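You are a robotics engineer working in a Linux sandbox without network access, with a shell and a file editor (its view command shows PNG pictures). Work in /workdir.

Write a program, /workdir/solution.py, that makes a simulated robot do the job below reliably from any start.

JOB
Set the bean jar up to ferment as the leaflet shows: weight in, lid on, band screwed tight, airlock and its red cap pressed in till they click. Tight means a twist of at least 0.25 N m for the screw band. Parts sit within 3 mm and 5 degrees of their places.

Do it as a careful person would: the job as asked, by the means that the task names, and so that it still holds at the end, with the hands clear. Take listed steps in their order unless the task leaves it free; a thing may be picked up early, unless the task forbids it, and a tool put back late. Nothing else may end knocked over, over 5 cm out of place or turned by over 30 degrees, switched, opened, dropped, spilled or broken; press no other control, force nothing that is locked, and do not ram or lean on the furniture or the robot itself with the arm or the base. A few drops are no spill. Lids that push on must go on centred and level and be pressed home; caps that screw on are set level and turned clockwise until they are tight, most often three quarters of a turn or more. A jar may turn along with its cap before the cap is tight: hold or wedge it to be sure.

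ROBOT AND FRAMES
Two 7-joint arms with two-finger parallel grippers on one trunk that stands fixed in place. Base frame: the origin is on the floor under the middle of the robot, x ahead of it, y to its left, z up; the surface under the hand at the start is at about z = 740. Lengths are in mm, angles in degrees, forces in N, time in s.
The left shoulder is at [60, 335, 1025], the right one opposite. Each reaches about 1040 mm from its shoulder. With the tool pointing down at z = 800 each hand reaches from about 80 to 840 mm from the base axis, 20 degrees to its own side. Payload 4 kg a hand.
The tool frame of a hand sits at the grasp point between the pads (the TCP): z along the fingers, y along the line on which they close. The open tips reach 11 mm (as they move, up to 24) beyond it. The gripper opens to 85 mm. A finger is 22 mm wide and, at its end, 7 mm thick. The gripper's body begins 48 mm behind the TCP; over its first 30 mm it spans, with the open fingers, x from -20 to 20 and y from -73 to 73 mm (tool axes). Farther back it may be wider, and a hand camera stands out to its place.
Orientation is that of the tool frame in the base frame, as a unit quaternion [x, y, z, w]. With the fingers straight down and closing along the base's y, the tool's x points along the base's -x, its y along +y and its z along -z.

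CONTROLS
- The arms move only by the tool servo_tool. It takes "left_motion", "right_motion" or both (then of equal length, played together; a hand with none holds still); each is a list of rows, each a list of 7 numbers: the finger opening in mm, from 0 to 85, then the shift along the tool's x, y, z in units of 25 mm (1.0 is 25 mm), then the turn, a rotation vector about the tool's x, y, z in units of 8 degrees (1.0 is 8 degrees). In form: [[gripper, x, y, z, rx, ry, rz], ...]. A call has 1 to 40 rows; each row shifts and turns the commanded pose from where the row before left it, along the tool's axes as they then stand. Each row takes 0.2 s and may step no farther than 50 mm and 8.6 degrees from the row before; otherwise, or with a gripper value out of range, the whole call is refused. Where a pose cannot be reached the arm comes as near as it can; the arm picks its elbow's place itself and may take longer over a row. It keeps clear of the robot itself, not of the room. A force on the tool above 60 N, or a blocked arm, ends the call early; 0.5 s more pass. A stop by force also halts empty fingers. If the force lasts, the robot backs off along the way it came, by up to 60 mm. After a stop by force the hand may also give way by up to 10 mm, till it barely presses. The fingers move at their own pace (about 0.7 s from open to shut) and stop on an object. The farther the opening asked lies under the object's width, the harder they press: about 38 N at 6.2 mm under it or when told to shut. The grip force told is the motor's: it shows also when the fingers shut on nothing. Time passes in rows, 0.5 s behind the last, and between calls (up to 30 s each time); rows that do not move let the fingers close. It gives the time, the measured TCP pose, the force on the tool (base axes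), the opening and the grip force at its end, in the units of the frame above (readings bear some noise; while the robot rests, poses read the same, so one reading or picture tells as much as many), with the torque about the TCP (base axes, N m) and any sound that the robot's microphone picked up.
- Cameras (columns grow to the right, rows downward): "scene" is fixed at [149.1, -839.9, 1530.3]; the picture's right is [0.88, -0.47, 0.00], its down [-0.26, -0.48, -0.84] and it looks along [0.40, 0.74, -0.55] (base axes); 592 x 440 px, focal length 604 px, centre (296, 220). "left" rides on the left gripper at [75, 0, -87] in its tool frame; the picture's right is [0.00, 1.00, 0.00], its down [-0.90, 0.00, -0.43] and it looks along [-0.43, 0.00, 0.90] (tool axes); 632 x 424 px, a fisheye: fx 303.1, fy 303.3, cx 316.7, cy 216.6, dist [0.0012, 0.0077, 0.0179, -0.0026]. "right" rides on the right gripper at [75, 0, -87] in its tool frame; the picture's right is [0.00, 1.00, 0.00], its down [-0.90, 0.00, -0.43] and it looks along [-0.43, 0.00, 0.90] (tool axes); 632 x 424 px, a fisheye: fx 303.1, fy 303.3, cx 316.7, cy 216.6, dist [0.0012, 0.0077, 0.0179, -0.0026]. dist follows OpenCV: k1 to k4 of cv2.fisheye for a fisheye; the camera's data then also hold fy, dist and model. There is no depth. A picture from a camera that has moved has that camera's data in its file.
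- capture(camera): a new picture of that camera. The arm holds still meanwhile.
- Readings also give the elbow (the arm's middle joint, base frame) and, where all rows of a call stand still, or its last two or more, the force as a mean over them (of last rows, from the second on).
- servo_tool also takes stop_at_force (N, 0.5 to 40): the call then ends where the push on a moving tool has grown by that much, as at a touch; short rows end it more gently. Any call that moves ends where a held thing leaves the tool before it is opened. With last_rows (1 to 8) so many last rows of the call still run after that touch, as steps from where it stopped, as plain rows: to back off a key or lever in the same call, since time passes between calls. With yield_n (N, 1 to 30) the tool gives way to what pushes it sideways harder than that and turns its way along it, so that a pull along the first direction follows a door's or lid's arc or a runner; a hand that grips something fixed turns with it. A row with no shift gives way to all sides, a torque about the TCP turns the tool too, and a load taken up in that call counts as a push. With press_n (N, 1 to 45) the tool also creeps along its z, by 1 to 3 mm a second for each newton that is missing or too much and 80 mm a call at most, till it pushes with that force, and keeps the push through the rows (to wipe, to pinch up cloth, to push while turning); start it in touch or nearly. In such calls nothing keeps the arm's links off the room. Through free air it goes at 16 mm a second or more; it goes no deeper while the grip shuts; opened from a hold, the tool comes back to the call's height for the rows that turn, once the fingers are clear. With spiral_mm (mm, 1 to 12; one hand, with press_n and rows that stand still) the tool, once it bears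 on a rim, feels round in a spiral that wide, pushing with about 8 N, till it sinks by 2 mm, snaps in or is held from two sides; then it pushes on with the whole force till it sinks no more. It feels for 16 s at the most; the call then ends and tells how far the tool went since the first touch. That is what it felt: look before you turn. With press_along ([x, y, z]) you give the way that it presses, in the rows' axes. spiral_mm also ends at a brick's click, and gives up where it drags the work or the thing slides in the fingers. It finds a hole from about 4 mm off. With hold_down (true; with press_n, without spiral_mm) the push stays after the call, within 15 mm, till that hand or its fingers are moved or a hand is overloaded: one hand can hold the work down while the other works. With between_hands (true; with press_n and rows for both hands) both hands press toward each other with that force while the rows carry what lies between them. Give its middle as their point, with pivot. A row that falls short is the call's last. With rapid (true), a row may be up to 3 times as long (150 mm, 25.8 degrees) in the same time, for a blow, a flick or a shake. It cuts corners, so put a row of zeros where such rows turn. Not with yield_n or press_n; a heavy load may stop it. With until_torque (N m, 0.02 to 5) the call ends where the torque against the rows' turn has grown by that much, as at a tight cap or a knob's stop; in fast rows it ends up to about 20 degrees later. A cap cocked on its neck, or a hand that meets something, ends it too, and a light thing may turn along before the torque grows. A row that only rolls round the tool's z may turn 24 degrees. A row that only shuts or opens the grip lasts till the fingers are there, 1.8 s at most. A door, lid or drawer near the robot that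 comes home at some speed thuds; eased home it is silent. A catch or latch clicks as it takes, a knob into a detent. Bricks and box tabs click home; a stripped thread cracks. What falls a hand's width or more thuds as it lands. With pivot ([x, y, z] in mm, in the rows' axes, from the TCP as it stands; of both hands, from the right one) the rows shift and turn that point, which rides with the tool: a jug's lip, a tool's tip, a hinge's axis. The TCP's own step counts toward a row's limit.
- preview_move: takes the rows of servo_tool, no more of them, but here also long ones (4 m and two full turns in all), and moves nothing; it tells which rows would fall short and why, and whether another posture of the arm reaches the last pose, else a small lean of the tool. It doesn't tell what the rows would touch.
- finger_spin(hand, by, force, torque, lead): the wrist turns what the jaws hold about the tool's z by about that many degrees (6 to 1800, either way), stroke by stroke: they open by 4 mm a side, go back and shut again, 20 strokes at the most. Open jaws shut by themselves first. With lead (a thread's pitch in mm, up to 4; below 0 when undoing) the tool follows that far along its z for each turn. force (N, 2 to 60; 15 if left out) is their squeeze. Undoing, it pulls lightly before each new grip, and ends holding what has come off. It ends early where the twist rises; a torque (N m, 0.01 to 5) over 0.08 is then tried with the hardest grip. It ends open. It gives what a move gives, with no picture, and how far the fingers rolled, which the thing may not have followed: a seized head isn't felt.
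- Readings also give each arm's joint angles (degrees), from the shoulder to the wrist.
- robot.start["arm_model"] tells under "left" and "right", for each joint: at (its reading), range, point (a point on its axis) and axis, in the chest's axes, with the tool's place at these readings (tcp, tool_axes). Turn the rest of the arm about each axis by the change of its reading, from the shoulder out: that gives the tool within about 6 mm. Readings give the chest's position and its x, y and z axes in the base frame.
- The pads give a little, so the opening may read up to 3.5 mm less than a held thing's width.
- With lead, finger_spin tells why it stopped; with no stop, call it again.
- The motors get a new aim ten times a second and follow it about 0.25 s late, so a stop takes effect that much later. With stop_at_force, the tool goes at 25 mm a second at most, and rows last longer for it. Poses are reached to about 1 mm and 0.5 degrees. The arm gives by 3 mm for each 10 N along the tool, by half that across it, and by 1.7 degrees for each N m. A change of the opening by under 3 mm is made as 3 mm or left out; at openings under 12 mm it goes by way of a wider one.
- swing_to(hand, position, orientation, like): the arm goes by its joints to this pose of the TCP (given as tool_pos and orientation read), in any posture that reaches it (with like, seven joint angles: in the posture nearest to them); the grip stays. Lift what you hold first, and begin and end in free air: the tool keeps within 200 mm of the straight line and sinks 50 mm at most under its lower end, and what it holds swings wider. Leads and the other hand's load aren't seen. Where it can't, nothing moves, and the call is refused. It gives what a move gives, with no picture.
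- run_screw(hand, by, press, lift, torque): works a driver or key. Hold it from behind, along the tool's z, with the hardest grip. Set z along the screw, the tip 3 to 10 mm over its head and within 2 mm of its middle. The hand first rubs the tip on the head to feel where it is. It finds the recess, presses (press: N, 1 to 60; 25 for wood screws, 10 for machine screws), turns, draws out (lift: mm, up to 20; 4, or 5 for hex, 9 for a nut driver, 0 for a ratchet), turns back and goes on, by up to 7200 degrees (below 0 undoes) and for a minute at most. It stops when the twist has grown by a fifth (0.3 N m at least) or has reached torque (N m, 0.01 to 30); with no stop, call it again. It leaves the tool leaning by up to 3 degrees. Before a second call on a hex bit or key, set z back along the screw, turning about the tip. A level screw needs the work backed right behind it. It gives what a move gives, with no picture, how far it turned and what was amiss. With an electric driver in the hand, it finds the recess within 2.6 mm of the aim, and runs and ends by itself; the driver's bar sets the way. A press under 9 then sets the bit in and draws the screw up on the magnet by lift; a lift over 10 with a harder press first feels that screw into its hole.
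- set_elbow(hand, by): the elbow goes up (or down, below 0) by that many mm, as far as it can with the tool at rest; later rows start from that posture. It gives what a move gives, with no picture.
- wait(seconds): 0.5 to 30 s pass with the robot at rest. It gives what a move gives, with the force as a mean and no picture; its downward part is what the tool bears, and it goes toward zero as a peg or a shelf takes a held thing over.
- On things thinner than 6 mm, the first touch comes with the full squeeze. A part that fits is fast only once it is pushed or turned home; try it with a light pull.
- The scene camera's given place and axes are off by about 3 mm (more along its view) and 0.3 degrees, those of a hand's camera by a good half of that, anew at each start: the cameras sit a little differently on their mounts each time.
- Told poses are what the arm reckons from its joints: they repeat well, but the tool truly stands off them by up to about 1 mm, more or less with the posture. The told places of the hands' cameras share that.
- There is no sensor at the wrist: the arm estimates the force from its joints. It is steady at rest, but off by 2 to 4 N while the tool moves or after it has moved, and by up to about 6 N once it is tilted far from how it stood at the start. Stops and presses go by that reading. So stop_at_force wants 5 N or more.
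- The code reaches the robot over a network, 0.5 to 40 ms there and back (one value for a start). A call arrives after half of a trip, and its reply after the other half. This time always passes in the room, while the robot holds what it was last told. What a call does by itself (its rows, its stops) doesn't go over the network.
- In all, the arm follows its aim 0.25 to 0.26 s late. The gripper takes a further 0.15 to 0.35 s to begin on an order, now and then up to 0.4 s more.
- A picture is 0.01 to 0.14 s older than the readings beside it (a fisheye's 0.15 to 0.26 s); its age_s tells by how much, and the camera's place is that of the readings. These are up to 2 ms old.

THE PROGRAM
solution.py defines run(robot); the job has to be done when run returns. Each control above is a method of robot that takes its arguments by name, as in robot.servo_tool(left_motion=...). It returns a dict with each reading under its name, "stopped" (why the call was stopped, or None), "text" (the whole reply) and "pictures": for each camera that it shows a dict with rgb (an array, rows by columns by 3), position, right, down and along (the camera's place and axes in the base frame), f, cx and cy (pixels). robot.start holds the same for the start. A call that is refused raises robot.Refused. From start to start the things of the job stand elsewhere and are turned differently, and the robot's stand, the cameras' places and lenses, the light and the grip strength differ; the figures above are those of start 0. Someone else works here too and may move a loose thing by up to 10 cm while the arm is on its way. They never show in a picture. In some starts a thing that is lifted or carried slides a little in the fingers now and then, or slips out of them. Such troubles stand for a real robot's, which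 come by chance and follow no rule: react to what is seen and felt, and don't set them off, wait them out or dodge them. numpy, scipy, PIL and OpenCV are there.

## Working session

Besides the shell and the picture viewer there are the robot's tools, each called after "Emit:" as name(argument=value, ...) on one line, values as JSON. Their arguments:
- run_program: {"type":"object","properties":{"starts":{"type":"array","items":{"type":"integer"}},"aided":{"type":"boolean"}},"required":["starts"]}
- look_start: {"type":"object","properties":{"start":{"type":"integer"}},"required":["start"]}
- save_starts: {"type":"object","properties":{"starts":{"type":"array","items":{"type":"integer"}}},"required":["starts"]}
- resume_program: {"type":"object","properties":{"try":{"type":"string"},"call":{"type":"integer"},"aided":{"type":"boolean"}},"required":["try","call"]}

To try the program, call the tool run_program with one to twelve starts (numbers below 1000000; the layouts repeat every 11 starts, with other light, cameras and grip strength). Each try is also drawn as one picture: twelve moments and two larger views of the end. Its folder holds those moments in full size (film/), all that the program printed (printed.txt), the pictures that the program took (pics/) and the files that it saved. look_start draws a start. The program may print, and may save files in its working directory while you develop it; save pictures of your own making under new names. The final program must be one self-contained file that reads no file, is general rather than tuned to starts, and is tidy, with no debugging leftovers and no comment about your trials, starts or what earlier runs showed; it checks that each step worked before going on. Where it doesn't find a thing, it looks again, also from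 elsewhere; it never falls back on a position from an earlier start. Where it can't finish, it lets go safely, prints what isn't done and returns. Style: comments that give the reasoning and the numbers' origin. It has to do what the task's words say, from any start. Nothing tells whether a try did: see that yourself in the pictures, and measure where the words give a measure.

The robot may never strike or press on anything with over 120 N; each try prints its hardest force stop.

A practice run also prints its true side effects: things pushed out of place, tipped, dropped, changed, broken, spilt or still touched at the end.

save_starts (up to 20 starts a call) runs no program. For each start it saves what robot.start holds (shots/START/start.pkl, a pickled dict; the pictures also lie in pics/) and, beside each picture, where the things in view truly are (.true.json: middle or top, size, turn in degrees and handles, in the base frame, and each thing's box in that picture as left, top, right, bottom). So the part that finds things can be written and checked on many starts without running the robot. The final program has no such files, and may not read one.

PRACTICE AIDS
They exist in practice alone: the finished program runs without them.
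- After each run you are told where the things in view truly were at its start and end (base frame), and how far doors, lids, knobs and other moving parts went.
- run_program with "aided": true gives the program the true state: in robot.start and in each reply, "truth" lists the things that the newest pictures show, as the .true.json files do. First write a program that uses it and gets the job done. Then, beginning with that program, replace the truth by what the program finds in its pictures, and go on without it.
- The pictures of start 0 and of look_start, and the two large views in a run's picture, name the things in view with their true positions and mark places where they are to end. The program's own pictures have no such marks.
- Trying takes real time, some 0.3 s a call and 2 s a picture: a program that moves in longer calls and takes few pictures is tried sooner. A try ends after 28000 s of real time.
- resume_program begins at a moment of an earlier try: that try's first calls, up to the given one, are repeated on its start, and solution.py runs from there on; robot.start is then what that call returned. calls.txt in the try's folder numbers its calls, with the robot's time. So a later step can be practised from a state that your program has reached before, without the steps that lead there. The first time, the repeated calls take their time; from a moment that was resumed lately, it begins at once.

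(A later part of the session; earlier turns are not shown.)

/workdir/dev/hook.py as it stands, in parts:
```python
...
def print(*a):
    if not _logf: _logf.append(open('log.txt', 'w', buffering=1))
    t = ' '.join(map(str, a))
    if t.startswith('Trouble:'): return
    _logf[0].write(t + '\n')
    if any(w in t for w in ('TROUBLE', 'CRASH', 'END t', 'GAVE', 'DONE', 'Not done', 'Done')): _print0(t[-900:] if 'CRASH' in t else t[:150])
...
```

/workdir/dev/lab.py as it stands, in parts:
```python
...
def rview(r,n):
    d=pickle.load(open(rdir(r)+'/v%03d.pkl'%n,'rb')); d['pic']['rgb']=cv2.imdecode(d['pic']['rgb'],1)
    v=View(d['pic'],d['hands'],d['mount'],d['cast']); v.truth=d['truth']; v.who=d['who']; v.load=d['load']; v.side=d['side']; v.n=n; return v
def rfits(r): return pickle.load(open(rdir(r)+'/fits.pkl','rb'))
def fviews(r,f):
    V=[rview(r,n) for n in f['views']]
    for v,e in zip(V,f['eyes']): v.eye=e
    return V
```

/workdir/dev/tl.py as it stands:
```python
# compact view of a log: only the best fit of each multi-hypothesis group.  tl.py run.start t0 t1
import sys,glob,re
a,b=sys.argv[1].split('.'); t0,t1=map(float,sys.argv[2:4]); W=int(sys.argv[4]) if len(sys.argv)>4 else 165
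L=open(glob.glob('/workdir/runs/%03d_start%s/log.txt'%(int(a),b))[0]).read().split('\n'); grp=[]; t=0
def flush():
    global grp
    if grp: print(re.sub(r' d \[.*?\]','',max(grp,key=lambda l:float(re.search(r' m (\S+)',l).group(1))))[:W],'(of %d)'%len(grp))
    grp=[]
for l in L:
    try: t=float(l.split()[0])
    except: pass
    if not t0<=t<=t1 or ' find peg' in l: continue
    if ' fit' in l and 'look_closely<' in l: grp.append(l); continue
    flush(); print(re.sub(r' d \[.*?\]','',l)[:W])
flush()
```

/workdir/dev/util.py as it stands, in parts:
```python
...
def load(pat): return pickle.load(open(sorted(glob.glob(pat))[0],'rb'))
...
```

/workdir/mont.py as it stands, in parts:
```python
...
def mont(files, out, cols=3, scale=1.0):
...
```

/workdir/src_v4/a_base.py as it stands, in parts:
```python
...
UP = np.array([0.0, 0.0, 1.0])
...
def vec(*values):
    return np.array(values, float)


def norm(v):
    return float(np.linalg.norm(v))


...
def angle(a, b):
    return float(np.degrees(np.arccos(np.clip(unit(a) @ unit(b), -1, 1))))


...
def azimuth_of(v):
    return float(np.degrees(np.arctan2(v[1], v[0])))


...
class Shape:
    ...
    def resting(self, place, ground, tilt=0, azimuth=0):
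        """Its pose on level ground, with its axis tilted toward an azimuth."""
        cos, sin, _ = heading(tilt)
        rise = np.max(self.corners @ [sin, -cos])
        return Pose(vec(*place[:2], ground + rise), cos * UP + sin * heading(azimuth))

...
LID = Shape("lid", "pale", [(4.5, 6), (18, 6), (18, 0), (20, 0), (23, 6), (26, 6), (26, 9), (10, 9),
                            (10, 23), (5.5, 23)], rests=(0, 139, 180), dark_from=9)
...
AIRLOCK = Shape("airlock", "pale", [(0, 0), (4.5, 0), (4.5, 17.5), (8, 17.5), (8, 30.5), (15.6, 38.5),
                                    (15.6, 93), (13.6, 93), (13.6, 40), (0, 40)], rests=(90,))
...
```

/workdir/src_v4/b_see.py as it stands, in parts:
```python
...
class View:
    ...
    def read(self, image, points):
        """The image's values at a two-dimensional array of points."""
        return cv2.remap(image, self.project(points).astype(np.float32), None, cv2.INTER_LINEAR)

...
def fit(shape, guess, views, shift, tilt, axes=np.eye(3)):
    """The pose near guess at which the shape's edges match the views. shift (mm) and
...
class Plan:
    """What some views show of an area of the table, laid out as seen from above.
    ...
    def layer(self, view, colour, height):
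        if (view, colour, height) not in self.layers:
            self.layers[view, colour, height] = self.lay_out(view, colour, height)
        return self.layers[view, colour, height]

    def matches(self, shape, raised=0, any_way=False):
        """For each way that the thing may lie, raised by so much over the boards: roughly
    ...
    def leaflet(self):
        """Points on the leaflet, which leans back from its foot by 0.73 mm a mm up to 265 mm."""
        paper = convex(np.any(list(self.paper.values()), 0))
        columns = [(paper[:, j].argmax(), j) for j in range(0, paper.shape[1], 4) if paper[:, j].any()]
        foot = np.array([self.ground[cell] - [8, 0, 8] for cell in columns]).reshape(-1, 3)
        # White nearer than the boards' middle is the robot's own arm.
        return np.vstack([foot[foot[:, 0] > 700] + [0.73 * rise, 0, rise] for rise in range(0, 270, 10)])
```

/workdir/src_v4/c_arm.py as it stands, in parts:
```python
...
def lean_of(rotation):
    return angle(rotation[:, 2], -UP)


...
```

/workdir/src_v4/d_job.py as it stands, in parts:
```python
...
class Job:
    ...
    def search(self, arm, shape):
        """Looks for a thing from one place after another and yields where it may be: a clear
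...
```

```bash
cd /workdir/dev && cat sv.py | head -20; python3 sv.py 39.68 33 38 39 47 48 50 | cut -c1-260; sed -n '/ 1[89][0-9]\.\| 20[0-9]\./p' ../runs/039_start68/calls.txt | tr '\n' ';'; ls ../runs/039_start68/film
```

```text
# show views: sv.py run n n n ... (crop centre)
from lab import *
import os
r=sys.argv[1]; ims=[]
for n in sys.argv[2:]:
    v=rview(r,int(n)); im=np.ascontiguousarray(v.picture['rgb'][:,90:540,::-1]); cv2.putText(im,'v%s %s'%(n,v.who),(4,14),0,.45,(0,255,0),1); ims.append(im)
    print(n,{k[-6:]:(t['centre'],t['tilt']) for k,t in v.truth.items() if 'board' not in k})
if os.path.exists('/workdir/view/a.png'): os.remove('/workdir/view/a.png')
mont(ims,'/workdir/view/a.png',4 if len(ims)!=6 else 3,1)
33 {'an jar': ([470.0, -51.0, 808.0], 0), 'weight': ([469.0, -51.0, 855.0], 0), 'ed lid': ([469.0, -51.0, 881.0], 0), 'w band': ([669.0, 142.0, 757.0], 0), 'irlock': ([743.0, -195.0, 764.0], 90), 'ck cap': ([708.0, -350.0, 755.0], 0)}
38 {'an jar': ([470.0, -51.0, 808.0], 0), 'weight': ([469.0, -51.0, 855.0], 0), 'ed lid': ([473.0, -51.0, 884.0], 20), 'w band': ([670.0, 143.0, 811.0], 0), 'irlock': ([743.0, -195.0, 764.0], 90), 'ck cap': ([708.0, -350.0, 755.0], 0), 'eaflet': ([977.0, 8.0, 
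39 {'an jar': ([470.0, -52.0, 808.0], 0), 'weight': ([469.0, -51.0, 855.0], 0), 'ed lid': ([473.0, -51.0, 884.0], 20), 'w band': ([413.0, -29.0, 932.0], 0), 'irlock': ([743.0, -195.0, 764.0], 90), 'ck cap': ([708.0, -350.0, 755.0], 0)}
47 {'an jar': ([470.0, -52.0, 808.0], 0), 'weight': ([469.0, -52.0, 855.0], 0), 'ed lid': ([472.0, -51.0, 883.0], 16), 'w band': ([416.0, -30.0, 924.0], 2), 'irlock': ([743.0, -195.0, 764.0], 90), 'ck cap': ([708.0, -350.0, 755.0], 0)}
48 {'an jar': ([470.0, -53.0, 808.0], 0), 'weight': ([469.0, -52.0, 855.0], 0), 'ed lid': ([473.0, -52.0, 883.0], 13), 'w band': ([472.0, -52.0, 881.0], 1), 'irlock': ([743.0, -195.0, 764.0], 90), 'ck cap': ([708.0, -350.0, 755.0], 0)}
50 {'an jar': ([470.0, -53.0, 808.0], 0), 'weight': ([469.0, -52.0, 855.0], 0), 'ed lid': ([470.0, -52.0, 881.0], 0), 'w band': ([470.0, -53.0, 871.0], 0), 'irlock': ([743.0, -195.0, 764.0], 90), 'ck cap': ([708.0, -350.0, 755.0], 0)}
134 180.0 s servo_tool;135 181.5 s servo_tool;136 182.9 s servo_tool;137 183.9 s wait;138 183.9 s capture;139 185.1 s servo_tool;140 186.1 s wait;141 186.1 s capture;142 188.0 s servo_tool;143 189.0 s wait;144 189.0 s capture;145 190.2 s servo_tool;146 191.2 s wait;147 191.2 s capture;148 193.6 s servo_tool;149 194.5 s servo_tool;150 195.2 s servo_tool;151 196.3 s wait;152 196.3 s capture;153 199.1 s servo_tool;154 200.1 s wait;155 200.2 s capture;156 202.1 s servo_tool;157 203.4 s servo_tool;158 204.4 s wait;159 204.4 s capture;160 207.5 s servo_tool;161 208.5 s wait;162 208.6 s capture;00_0s.png
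01_26s.png
02_50s.png
03_89s.png
04_117s.png
05_147s.png
06_184s.png
07_228s.png
08_281s.png
09_518s.png
10_639s.png
11_772s.png
```

View /workdir/view/a.png

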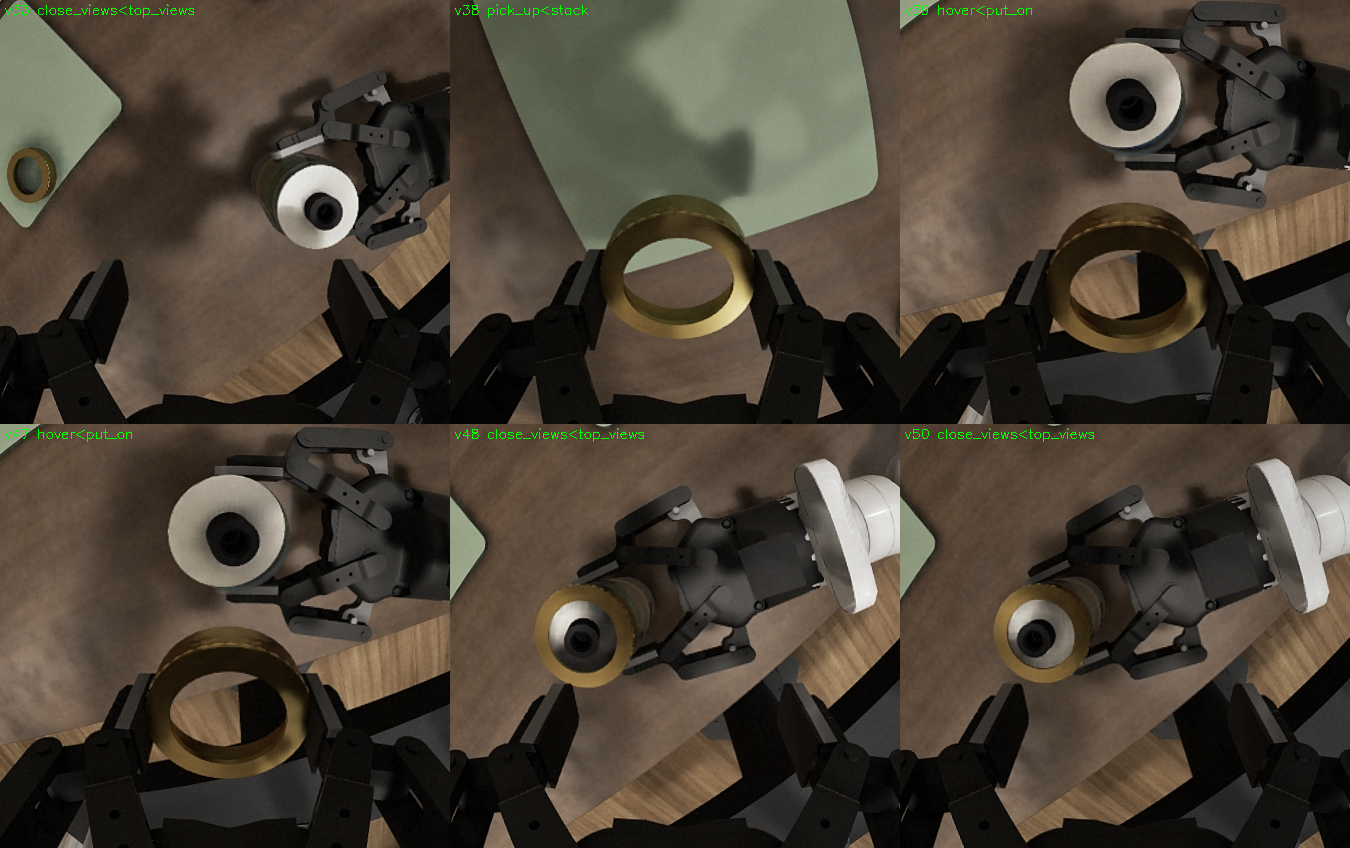

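```bash
cd /workdir/dev && python3 - <<'E'
from lab import *
for n in range(31,40):
    v=rview('39.68',n); t=v.truth.get('vented lid'); j=v.truth.get('bean jar')
    print(n,v.who,v.hands[0][0],'az %.0f lean %.0f'%(azimuth_of(v.hands[0][1][:,0]),lean_of(v.hands[0][1])),'| R',v.hands[1][0],v.hands[1][2],t and (t['centre'],t['tilt'],t.get('turn')),j and (j['centre'],j['tilt']))
E
python3 tl.py 39.68 160 190 200 | cut -c1-200; echo; python3 tl.py 39.69 150 200 200 | grep -v "find " | cut -c1-200; python3 - <<'E'
from lab import *
# every aided run: the lid's true tilt while the band is being fetched
for d in sorted(glob.glob('/workdir/runs/0[23][0-9]_*')):
    if int(d.split('/')[-1][:3]) not in (26,27,28,29,33,35,37,38,39): continue
    T=[]
    for f in sorted(glob.glob(d+'/v*.pkl')):
        t=pickle.load(open(f,'rb'))['truth'].get('vented lid')
        if t and 870<t['centre'][2]<895 and t['tilt']>3: T.append((int(f[-7:-4]),t['tilt']))
    if T: print(d[-11:],T[:8])
E
```

```text
31 hover<put_on [413.  -28.8 932.8] az -20 lean 0 | R [467.  -59.7 831.7] 61.6 ([413.0, -29.0, 911.0], 0, None) ([470.0, -51.0, 808.0], 0)
32 close_views<top_views [419.4 -78.3 953.5] az -43 lean 12 | R [467.1 -59.8 831.7] 61.6 ([469.0, -51.0, 881.0], 0, None) ([470.0, -51.0, 808.0], 0)
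33 close_views<top_views [495.    1.9 953.3] az -43 lean 12 | R [467.1 -59.8 831.7] 61.6 ([469.0, -51.0, 881.0], 0, None) ([470.0, -51.0, 808.0], 0)
34 close_views<look_closely [652.7  88.7 837. ] az -18 lean 0 | R [466.9 -60.  831.7] 61.6 ([469.0, -51.0, 881.0], 0, None) ([470.0, -51.0, 808.0], 0)
35 close_views<look_closely [686.4 193.6 836.4] az -18 lean 0 | R [466.9 -60.1 831.7] 61.6 ([469.0, -51.0, 881.0], 0, None) ([470.0, -51.0, 808.0], 0)
36 grasp<pick_up [668.8 143.8 825.3] az -20 lean 0 | R [466.9 -60.1 831.7] 61.6 ([473.0, -51.0, 884.0], 20, None) ([470.0, -51.0, 808.0], 0)
37 grasp<pick_up [668.5 144.  770.7] az -20 lean 0 | R [466.9 -60.2 831.7] 61.6 ([473.0, -51.0, 884.0], 20, None) ([470.0, -51.0, 807.0], 0)
38 pick_up<stack [668.8 143.7 825.4] az -20 lean 0 | R [466.9 -60.2 831.7] 61.6 ([473.0, -51.0, 884.0], 20, None) ([470.0, -51.0, 808.0], 0)
39 hover<put_on [412.  -28.3 937.6] az -20 lean 0 | R [466.9 -60.3 831.7] 61.6 ([473.0, -51.0, 884.0], 20, None) ([470.0, -52.0, 808.0], 0)
 160.1   fit53 lid     grasp<pick_up v[28] s 0.96 m 100 c [626.3 19.5 756.9] tilt 12.9 err [-0.7 0.5 0.9] tt 13
 163.9   fit54 lid     grasp<pick_up v[29] s 0.96 m 82 c [626.7 19.4 756.8] tilt 12.9 err [-0.3 0.4 0.8] tt 13
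 167.6   fit55 lid     lies_straight<pick_up v[30] s 0.95 m 53 c [626.0 20.4 811.2] tilt 13.0 err [-0.0 0.4 0.2] tt 13
 167.6   fit56 lid     lies_straight<pick_up v[30] s 0.96 m 50 c [626.0 20.4 811.5] tilt 13.1 err [0.0 0.4 0.5] tt 13
 167.6   fit57 lid     lies_straight<pick_up v[30] s 0.96 m 51 c [626.1 20.4 811.5] tilt 13.2 err [0.1 0.4 0.5] tt 13
 171.8   fit58 lid     lies_straight<hover v[31] s 0.77 m 44 c [412.1 -28.4 910.2] tilt 0.3 err [-0.9 0.6 -0.8]
 171.8   fit59 lid     lies_straight<hover v[31] s 0.78 m 51 c [412.3 -28.4 911.3] tilt 0.6 err [-0.7 0.6 0.3]
 171.8   fit60 lid     lies_straight<hover v[31] s 0.82 m 56 c [412.6 -28.5 911.6] tilt 0.5 err [-0.4 0.5 0.6]
 171.8   fit61 jar     sight_jar<aim v[31] s 0.74 m 93 c [469.6 -50.4 807.8] tilt 0.0 err [-0.4 0.6 -0.2]
 177.2   DESCENT lid foot [0.0 0.5 882.6] -> [-0.4 -0.3 869.8]
 186.1   fit62 lid     check_seat<stack v[32, 33] s 0.91 m 173 c [469.5 -50.5 881.4] tilt 0.3 err [0.5 0.5 0.4]

 155.2   DESCENT lid foot [0.6 0.1 883.2] -> [0.5 -0.2 869.2]
 163.9   fit31 lid     check_seat<stack v[29, 30] s 0.96 m 201 c [430.8 -58.1 884.3] tilt 7.0 err [0.8 -0.1 1.3] tt 8
 169.6   fit32 lid     check_seat<stack v[31, 32] s 0.90 m 198 c [430.8 -57.9 884.2] tilt 6.1 err [0.8 0.1 1.2] tt 7
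 169.6   fit33 lid     check_seat<stack v[31, 32] s 0.92 m 203 c [430.8 -57.8 884.4] tilt 6.7 err [0.8 0.2 1.4] tt 7
 169.6 #131 TROUBLE check_seat<stack: the lid does not sit on the jar as it should
 175.5   fit34 lid     look_closely<locate v[33, 34] s 0.93 m 190 c [431.0 -58.2 884.8] tilt 7.4 err [1.0 -0.2 1.8] tt 7 (of 1)
 175.5   grasp lid pos [430.0 -59.2 909.5] cam az 30 lean 2 askew 6 width 20 (0.9 s)
 182.3   fit35 lid     grasp<pick_up v[35] s 1.00 m 108 c [430.6 -57.6 884.9] tilt 7.1 err [0.6 0.4 1.9] tt 7
 186.1   fit36 lid     grasp<pick_up v[36] s 0.99 m 82 c [430.6 -57.8 884.6] tilt 6.9 err [0.6 0.2 1.6] tt 7
 189.7   fit37 lid     lies_straight<pick_up v[37] s 0.97 m 57 c [430.5 -58.5 939.5] tilt 6.8 err [0.5 0.5 1.5] tt 7
 189.7   fit38 lid     lies_straight<pick_up v[37] s 0.95 m 52 c [430.3 -58.6 939.1] tilt 6.5 err [0.3 0.4 1.1] tt 7
 189.7   fit39 lid     lies_straight<pick_up v[37] s 0.93 m 50 c [430.2 -58.7 938.9] tilt 6.4 err [0.2 0.3 0.9] tt 7
 192.8   fit40 lid     lies_straight<hover v[38] s 0.93 m 56 c [373.1 -38.9 909.2] tilt 5.3 err [1.1 -0.9 1.2] tt 6
 192.8   fit41 lid     lies_straight<hover v[38] s 0.89 m 51 c [373.0 -38.8 909.0] tilt 5.2 err [1.0 -0.8 1.0] tt 6
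 192.8   fit42 lid     lies_straight<hover v[38] s 0.89 m 51 c [372.9 -38.8 908.9] tilt 5.1 err [0.9 -0.8 0.9] tt 6
 192.8   fit43 jar     sight_jar<aim v[38] s 0.58 m 96 c [429.6 -58.9 807.7] tilt 0.1 err [0.6 0.1 -0.3]
 198.6   DESCENT lid foot [0.0 -0.6 883.4] -> [0.4 -0.7 869.8]
037_start57 [(46, 9), (47, 9), (48, 9)]
039_start68 [(36, 20), (37, 20), (38, 20), (39, 20), (40, 21), (41, 21), (42, 18), (43, 16)]
039_start69 [(29, 8), (30, 8), (31, 8), (32, 7), (33, 7), (34, 7), (35, 7), (36, 7)]
```

```bash
cd /workdir/dev && cat > t12.py <<'E'
from lab import *
import multiprocessing as mp
def work(d):
    r='%d.%s'%(int(d.split('/')[-1][:3]),d.split('start')[-1]); out=[]
    try: F=rfits(r)
    except Exception: return out
    for k,f in enumerate(F):
        if f['shape']=='GROMMET' and 'aim' in f['who']:
            V=fviews(r,f); v=V[0]
            if not v.load or v.load[0]!='screw band': continue
            t=v.truth.get('vented lid'); g=LID.resting(f['fit'][0],869)
            a=fit(LID,g,V,(2,2,2),(10,10,10)); b=fit(LID,g,V,(1,1,1),(2,2,2))
            out.append((r,k,t and t['tilt'],f['fit'][2],a.support,angle(a.axis,UP),a.merit,b.support,angle(b.axis,UP),b.merit))
    return out
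if __name__=='__main__':
    D=[d for n in (26,27,28,29,33,35,37,38,39) for d in sorted(glob.glob('/workdir/runs/%03d_*'%n))]
    with mp.Pool() as P: O=sum(P.map(work,D),[])
    G=np.array([o[3:] for o in O if o[2]<4]); print(len(G)); print(np.percentile(G,[0,5,50,95,100],axis=0))
    for o in O:
        if o[2]>=4: print(o[:3],np.array(o[3:]))
E
OMP_NUM_THREADS=1 OPENBLAS_NUM_THREADS=1 python3 t12.py; python3 tl.py 39.70 160 200 220 | grep -v "find " | cut -c1-220
```

```text
55
[[ 0.7   0.86  0.06 73.12  0.86  0.02 72.87]
 [ 0.7   0.87  0.07 74.77  0.87  0.1  74.51]
 [ 0.75  0.91  0.32 83.    0.91  0.28 82.16]
 [ 0.83  0.93  0.61 91.39  0.93  0.54 90.2 ]
 [ 0.85  0.95  0.89 93.03  0.95  0.8  92.51]]
('37.57', 36, 9) [ 0.51  0.9   8.1  83.18  0.61  3.04 23.94]
('39.68', 72, 20) [  0.41   0.97  19.4   86.83   0.44   2.72 -21.7 ]
('39.68', 76, 21) [ 0.55  0.96 20.06 78.84  0.48  2.5  -5.61]
('39.68', 80, 21) [ 0.51  0.95 20.12 78.51  0.48  1.98 -1.19]
('39.68', 84, 18) [ 0.53  0.96 17.15 87.72  0.58  2.86 14.48]
('39.68', 88, 16) [ 0.57  0.93 15.39 86.39  0.56  3.69  7.67]
('39.68', 92, 16) [ 0.53  0.91 15.33 78.19  0.53  3.3   4.47]
('39.68', 96, 19) [ 0.55  0.93 18.55 81.16  0.59  2.56 19.45]
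('39.68', 100, 19) [ 0.49  0.96 18.34 88.56  0.56  3.13  8.55]
('39.68', 104, 16) [ 0.53  0.92 15.18 82.88  0.53  3.3   2.49]
 164.6   fit32 ew band look_closely<locate v[29, 30] s 0.82 m 197 c [727.0 124.7 757.2] tilt 0.8 err [0.0 -0.3 0.2] (of 1)
 164.6   grasp screw band pos [727.0 124.7 771.0] cam az -20 lean 0 askew 0 width 62 (0.1 s)
 169.3   fit33 ew band grasp<pick_up v[31] s 0.77 m 77 c [727.1 124.9 756.5] tilt 0.1 err [0.1 -0.1 -0.5]
 172.2 #131 TROUBLE grasp<pick_up: the fingers met something on their way to the screw band
 176.1 #134 TROUBLE travel<close_views: the left arm did not get where it was sent
 188.8   fit34 ew band look_closely<locate v[34, 35] s 0.78 m 189 c [710.8 187.7 756.9] tilt 0.7 err [-0.2 -0.3 -0.1] (of 12)
 188.8   grasp screw band pos [710.8 187.7 771.0] cam az -10 lean 0 askew 0 width 62 (0.1 s)
 197.2   fit46 ew band grasp<pick_up v[36] s 0.83 m 96 c [710.7 187.7 756.4] tilt 0.1 err [-0.3 -0.3 -0.6]
```

```bash
cd /workdir && grep -A8 "fit33" runs/039_start70/log.txt | cut -c1-220; sed -n 128,140p runs/039_start70/calls.txt | tr '\n' ';'; echo; cd dev; python3 - <<'E'
from lab import *
for n in range(30,36):
    v=rview('39.70',n); t=v.truth.get('screw band')
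    print(n,v.who,v.hands[0][0],'az %.0f lean %.0f'%(azimuth_of(v.hands[0][1][:,0]),lean_of(v.hands[0][1])),v.hands[0][2],t and (t['centre'],t['tilt']))
E
python3 tl.py 39.62 360 585 170 | cut -c1-170 | grep -v "find .*look_closely" | head -50
```

```text
 169.3   fit33 ew band grasp<pick_up v[31] s 0.77 m 77 c [727.1 124.9 756.5] d [0.1 0.2 -0.5] tilt 0.1 err [0.1 -0.1 -0.5]
 172.2 #131 TROUBLE grasp<pick_up: the fingers met something on their way to the screw band
 176.1 #134 TROUBLE travel<close_views: the left arm did not get where it was sent
 181.6   find peg     look_closely<locate s 0.66 c [707.0 172.2 758.0] 
 181.6   find ew band match<look_closely s 0.94 c [709.5 187.2 757.0] err [-1.5 -0.8 0.0]
 181.6   find airlock match<look_closely s 0.66 c [844.5 84.7 763.6] err [134.5 363.7 -0.4]
 188.8   find ew band match<look_closely s 1.09 c [709.5 187.2 757.0] err [-1.5 -0.8 0.0]
 188.8   fit34 ew band look_closely<locate v[34, 35] s 0.78 m 189 c [710.8 187.7 756.9] d [1.3 0.5 -0.1] tilt 0.7 err [-0.2 -0.3 -0.1]
 188.8   fit35 ew band look_closely<locate v[34, 35] s 0.50 m -61 c [710.9 187.6 756.5] d [6.4 5.4 -0.5] tilt 179.3 err [-0.1 -0.4 -0.5]
128 168.3 s servo_tool;129 169.3 s wait;130 169.3 s capture;131 172.2 s servo_tool;132 173.9 s servo_tool;133 175.1 s servo_tool;134 176.1 s servo_tool;135 176.8 s servo_tool;136 177.6 s servo_tool;137 178.6 s wait;138 178.7 s capture;139 180.6 s servo_tool;140 181.6 s wait;
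30 close_views<look_closely [746.  181.2 836.9] az -17 lean 0 85.3 ([727.0, 125.0, 757.0], 0)
31 grasp<pick_up [727.5 125.7 825.6] az -20 lean 0 79.9 ([727.0, 125.0, 757.0], 0)
32 close_views<look_closely [743.5 177.  837.6] az -17 lean 0 85.3 ([711.0, 188.0, 757.0], 0)
33 close_views<look_closely [711.2  72.7 837.9] az -17 lean 0 85.3 ([711.0, 188.0, 757.0], 0)
34 close_views<look_closely [735.8 138.7 838. ] az 28 lean 0 85.3 ([711.0, 188.0, 757.0], 0)
35 close_views<look_closely [684.7 234.8 837.5] az 28 lean 0 85.3 ([711.0, 188.0, 757.0], 0)
 361.9   fit106 airlock lies_straight<pick_up v[52] s 0.88 m 77 c [705.4 -254.4 818.0] tilt 89.2 err [0.4 -0.4 -1.0]
 361.9   fit107 airlock lies_straight<pick_up v[52] s 0.89 m 80 c [705.5 -254.5 817.9] tilt 89.2 err [0.5 -0.5 -1.1]
 361.9   fit108 airlock lies_straight<pick_up v[52] s 0.90 m 82 c [705.5 -254.5 817.8] tilt 89.3 err [0.5 -0.5 -1.2]
 361.9 #230 TROUBLE travel<travel: the airlock slipped out of the fingers
 363.7 #231 FAILED CALL r servo_tool travel<travel<hover pos [650.0 -278.3 864.1] w 0.0 | stopped in row 6 (right hand): the held thing left the tool; | None
 380.1   find airlock match<search s 0.84 c [902.5 -40.0 763.6] err [520.5 587.0 7.6]
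 385.1   find airlock match<search s 0.80 c [907.5 -617.5 763.6] err [525.5 9.5 7.6]
 391.0   find airlock match<search s 0.81 c [897.5 -120.0 763.6] err [515.5 507.0 7.6]
 396.7   find airlock match<search s 0.72 c [907.5 -130.0 763.6] err [525.5 497.0 7.6]
 402.0   find airlock match<search s 0.72 c [940.0 -152.5 763.6] err [558.0 474.5 7.6]
 407.7   find airlock match<search s 0.79 c [932.5 -155.0 763.6] err [550.5 472.0 7.6]
 412.4   find airlock match<search s 0.84 c [925.0 -150.0 763.6] err [543.0 477.0 7.6]
 422.2   fit109 airlock look_closely<locate v[62, 63] s 0.24 m -157 c [911.6 -54.9 768.7] tilt 82.1 err [529.6 572.1 12.7] (of 3)
 453.7   fit113 airlock look_closely<locate v[72, 73] s 0.27 m -143 c [912.4 -54.7 768.3] tilt 84.0 err [530.4 572.3 12.3] (of 2)
 477.3 #316 TROUBLE locate<grasp: the airlock is not made out anywhere
 488.5   find airlock match<search s 0.86 c [902.5 -37.5 763.6] err [520.5 589.5 7.6]
 493.8   find airlock match<search s 0.85 c [907.5 -615.0 763.6] err [525.5 12.0 7.6]
 499.6   find airlock match<search s 0.85 c [382.5 -615.0 763.6] err [0.5 12.0 7.6]
 505.2   find airlock match<search s 0.72 c [907.5 -127.5 763.6] err [525.5 499.5 7.6]
 510.2   find airlock match<search s 0.72 c [940.0 -152.5 763.6] err [558.0 474.5 7.6]
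 515.5   find airlock match<search s 0.79 c [932.5 -155.0 763.6] err [550.5 472.0 7.6]
 520.7   find airlock match<search s 0.84 c [925.0 -150.0 763.6] err [543.0 477.0 7.6]
 535.9   fit115 airlock look_closely<locate v[89, 90] s 0.31 m -144 c [913.0 -50.1 764.6] tilt 86.8 err [531.0 576.9 8.6] (of 2)
 566.0   fit116 airlock look_closely<locate v[97, 98] s 0.54 m 32 c [382.0 -627.1 754.1] tilt 91.9 err [0.0 -0.1 -1.9] (of 1)
 566.0   grasp airlock pos [377.1 -622.8 769.0] cam az 139 lean 0 askew 0 width 32 (0.1 s)
 576.8   fit117 airlock grasp<pick_up v[99] s 0.92 m 85 c [382.5 -627.4 755.3] tilt 89.2 err [0.5 -0.4 -0.7]
 580.7   fit118 airlock grasp<pick_up v[100] s 0.94 m 98 c [382.6 -627.5 755.8] tilt 88.7 err [0.6 -0.5 -0.2]
 584.7   fit119 airlock lies_straight<pick_up v[101] s 0.94 m 76 c [381.7 -627.0 810.2] tilt 88.6 err [0.7 -0.0 0.2]
 584.7   fit120 airlock lies_straight<pick_up v[101] s 0.95 m 85 c [381.8 -627.1 809.8] tilt 89.0 err [0.8 -0.1 -0.2]
 584.7   fit121 airlock lies_straight<pick_up v[101] s 0.95 m 83 c [381.8 -627.2 809.7] tilt 89.1 err [0.8 -0.2 -0.3]
 584.7 #389 TROUBLE travel<travel: the airlock slipped out of the fingers
```

```bash
cd /workdir/dev && python3 - <<'E'
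import glob,re,numpy as np
np.set_printoptions(precision=0,suppress=True)
for f in sorted(glob.glob('/workdir/runs/0[23][0-9]_*/log.txt')):
    n=int(f.split('/')[3][:3])
    if n not in (26,27,28,29,33,35,37,38,39): continue
    L=open(f).read().split('\n')
    for i,l in enumerate(L):
        m=re.search(r'TROUBLE (\S+): the (.*) slipped',l)
        if not m: continue
        p=re.search(r'pos \[(.*?)\]',L[i+1]); p=np.array(p[1].split(),float) if p else None
        nxt=next((re.search(r'grasp .* pos \[(.*?)\]',x) for x in L[i:] if re.search(r'  grasp %s pos'%m[2],x)),None)
        q=np.array(nxt[1].split(),float) if nxt else None
        print(f.split('/')[3],m[2],m[1],p,q,None if q is None or p is None else round(np.linalg.norm((p-q)[:2])))
E
python3 sv.py 39.62 57 58 >/dev/null; python3 - <<'E'
from lab import *
ims=[np.ascontiguousarray(rview('39.62',n).picture['rgb'][...,::-1]) for n in (56,57)]
mont(ims,'/workdir/view/a.png',2,1)
E
```

```text
027_start10 lid travel<put_on [720. 143. 920.] [760. 147. 784.] 40
027_start14 airlock travel<travel [ 584. -341.  904.] [ 592. -335.  777.] 10
028_start16 airlock travel<travel [ 519. -351.  950.] [ 395. -327.  769.] 127
028_start21 airlock travel<travel [ 522. -350.  950.] [ 458. -348.  769.] 65
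028_start24 weight grasp<pick_up [769.  90. 843.] [769.  88. 787.] 2
028_start26 red cap travel<put_down [ 503. -250.  819.] [ 574. -226.  774.] 75
029_start18 airlock travel<travel [ 538. -340.  937.] [ 476. -318.  769.] 66
029_start28 red cap grasp<pick_up [ 606. -228.  828.] [ 607. -230.  774.] 2
033_start45 weight grasp<pick_up [723.  85. 842.] [722.  82. 785.] 3
033_start49 red cap travel<put_on [ 737. -325. 1033.] [ 759. -326.  774.] 22
035_start45 weight travel<hover [618.  48. 980.] [672.  61. 785.] 55
035_start45 airlock travel<travel [ 581. -348.  893.] [ 788. -535.  771.] 279
035_start51 airlock travel<travel [ 580. -318.  911.] [ 593. -195.  771.] 123
035_start55 airlock travel<travel [ 520. -350.  950.] [ 576. -401.  769.] 76
038_start60 weight grasp<pick_up [501. 260. 831.] [503. 250. 777.] 11
039_start62 weight grasp<pick_up [841. 107. 845.] [845.  83. 780.] 25
039_start62 airlock travel<travel [ 650. -278.  864.] [ 377. -623.  769.] 439
039_start62 airlock travel<travel [ 455. -472.  893.] [ 498. -541.  769.] 82
039_start62 airlock swing<travel [ 600. -350.  980.] [ 578. -354.  769.] 23
039_start65 weight look<pick_up [617.  39. 837.] [609.  47. 777.] 12
039_start65 airlock look<pick_up [ 712. -366.  831.] [ 716. -362.  777.] 5
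039_start68 airlock swing<travel [ 625. -344.  976.] [ 638. -340.  777.] 14
039_start68 red cap travel<hover [ 708. -350.  987.] [ 684. -346.  774.] 24
039_start70 airlock travel<travel [ 520. -350.  950.] [ 624. -351.  772.] 104
```

View /workdir/view/a.png

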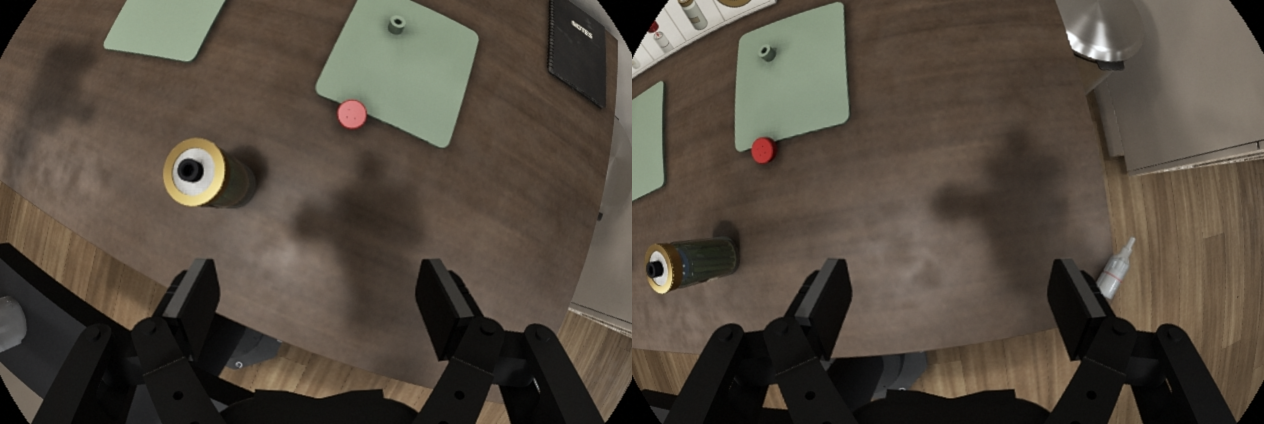

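```bash
cd /workdir/dev && python3 - <<'E'
from lab import *
r='39.62'
S=[rview(r,0),rview(r,1)]; P=Plan(S); L=P.leaflet(); print('leaflet',L.min(0),L.max(0))
V=[rview(r,n) for n in range(55,62)]
jar=vec(490,-40,807)
tot=0
for v in V:
    P=Plan([v],(vec(210,-700),vec(1000,700)),jar); M=P.matches(AIRLOCK); out=[]
    for m in M:
        if m.support>.5 and all(norm(m.centre-o.centre)>40 for o in out): out.append(m)
    print(v.n,v.hands[0][0],[(m.centre[:2].round().tolist(),round(m.support,2),round(cdist([m.centre[:2]],L[:,:2]).min())) for m in out])
    seen=P.layer(v,'pale',16)[1]; tot=tot+(cv2.blur(seen,(24,24))>.9)
G=P.ground
for i in range(len(G)-1,0,-16): print('%4d'%G[i,0,0],''.join(str(tot[i,j]) for j in range(G.shape[1]-1,0,-8)))
print(G[0,-1,1],G[0,0,1])
E
```

```text
leaflet [ 892. -710.  740.] [1206.8  290.  1000. ]
55 [ 600.1 -170.  1019.9] [([902.0, -40.0], 0.84, 2), ([932.0, -150.0], 0.83, 12)]
56 [ 459.7 -170.3 1019.4] [([908.0, -618.0], 0.8, 30)]
57 [ 459.9 -399.8 1020.3] [([898.0, -120.0], 0.81, 31), ([392.0, -630.0], 0.77, 516)]
58 [ 658.7 -400.5 1020.5] [([908.0, -130.0], 0.72, 24), ([908.0, -68.0], 0.7, 3)]
59 [ 719.5 -150.4 1020. ] [([940.0, -152.0], 0.72, 13), ([910.0, -120.0], 0.72, 20), ([910.0, -62.0], 0.7, 4), ([992.0, -155.0], 0.65, 15)]
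60 [ 600.7   -0.4 1019.3] [([932.0, -155.0], 0.79, 17), ([222.0, 425.0], 0.74, 700), ([615.0, 628.0], 0.72, 476), ([905.0, -120.0], 0.72, 24), ([718.0, 628.0], 0.61, 416)]
61 [ 461.    -1.3 1019.6] [([925.0, -150.0], 0.84, 18), ([898.0, -120.0], 0.69, 31)]
1057 0000000000000000000000000000000001111111223444443332222233222222222221100000
1017 0000000000000000000000000000000001111112244444444433323333222222222222100000
 977 0000000000000000011111111111111222222333444444444445554444433333322222201111
 937 0000000000000000111111111111111222233454444444455555555455554444444333311111
 897 0000000000000000111111111111111233344555566555555555566655555444444443331111
 857 0000000000000001112222222222233444566666666666655566666666555554444443332111
 817 0000000000000001122222222333333455666666666666677777666666655555544444332111
 777 0000000000000001122233333333333566666666666677777777666777766644555444333211
 737 0000000000000011333333333333334666666667777777777776555555555555444444544433
 697 0000000111111111233333333333445677777766677766666665555555555555554444443333
 657 0000000111111111234444444555556777776666556555555554323344444333222444444333
 617 0000000111111111134444555555566776665555555555555544323333333332222223334433
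 577 0000000111111111224555555555455665555554445544433333233333333322222222222221
 537 0000000111111122333555555554454222233210003444333333422233332221111111222222
 497 0000000011222222333555555444442222111200000233333222221111111111111111111111
 457 0000000112222222333355554444432111111200001122211111001111111111001111111111
 417 0000000011122222233355444433333332222221111222211111011111111100000001111111
 377 0000000001112222223334443332332211112211111111111111121111111100000000000001
 337 0000000001111122222334433222222111110011110001111110111111111100000000000000
 297 0000000001111112222234332222222000000001000001000000000000000000000000000000
 257 0000000001111111222222222222110000000000000000000000000000000000000000000000
 217 0000000000001111122221222211100000000000000000000000000000000000000000000000
 177 0000000000000011122211222110000000000000000000000000000000000000000000000000
757.5 -760.0
```

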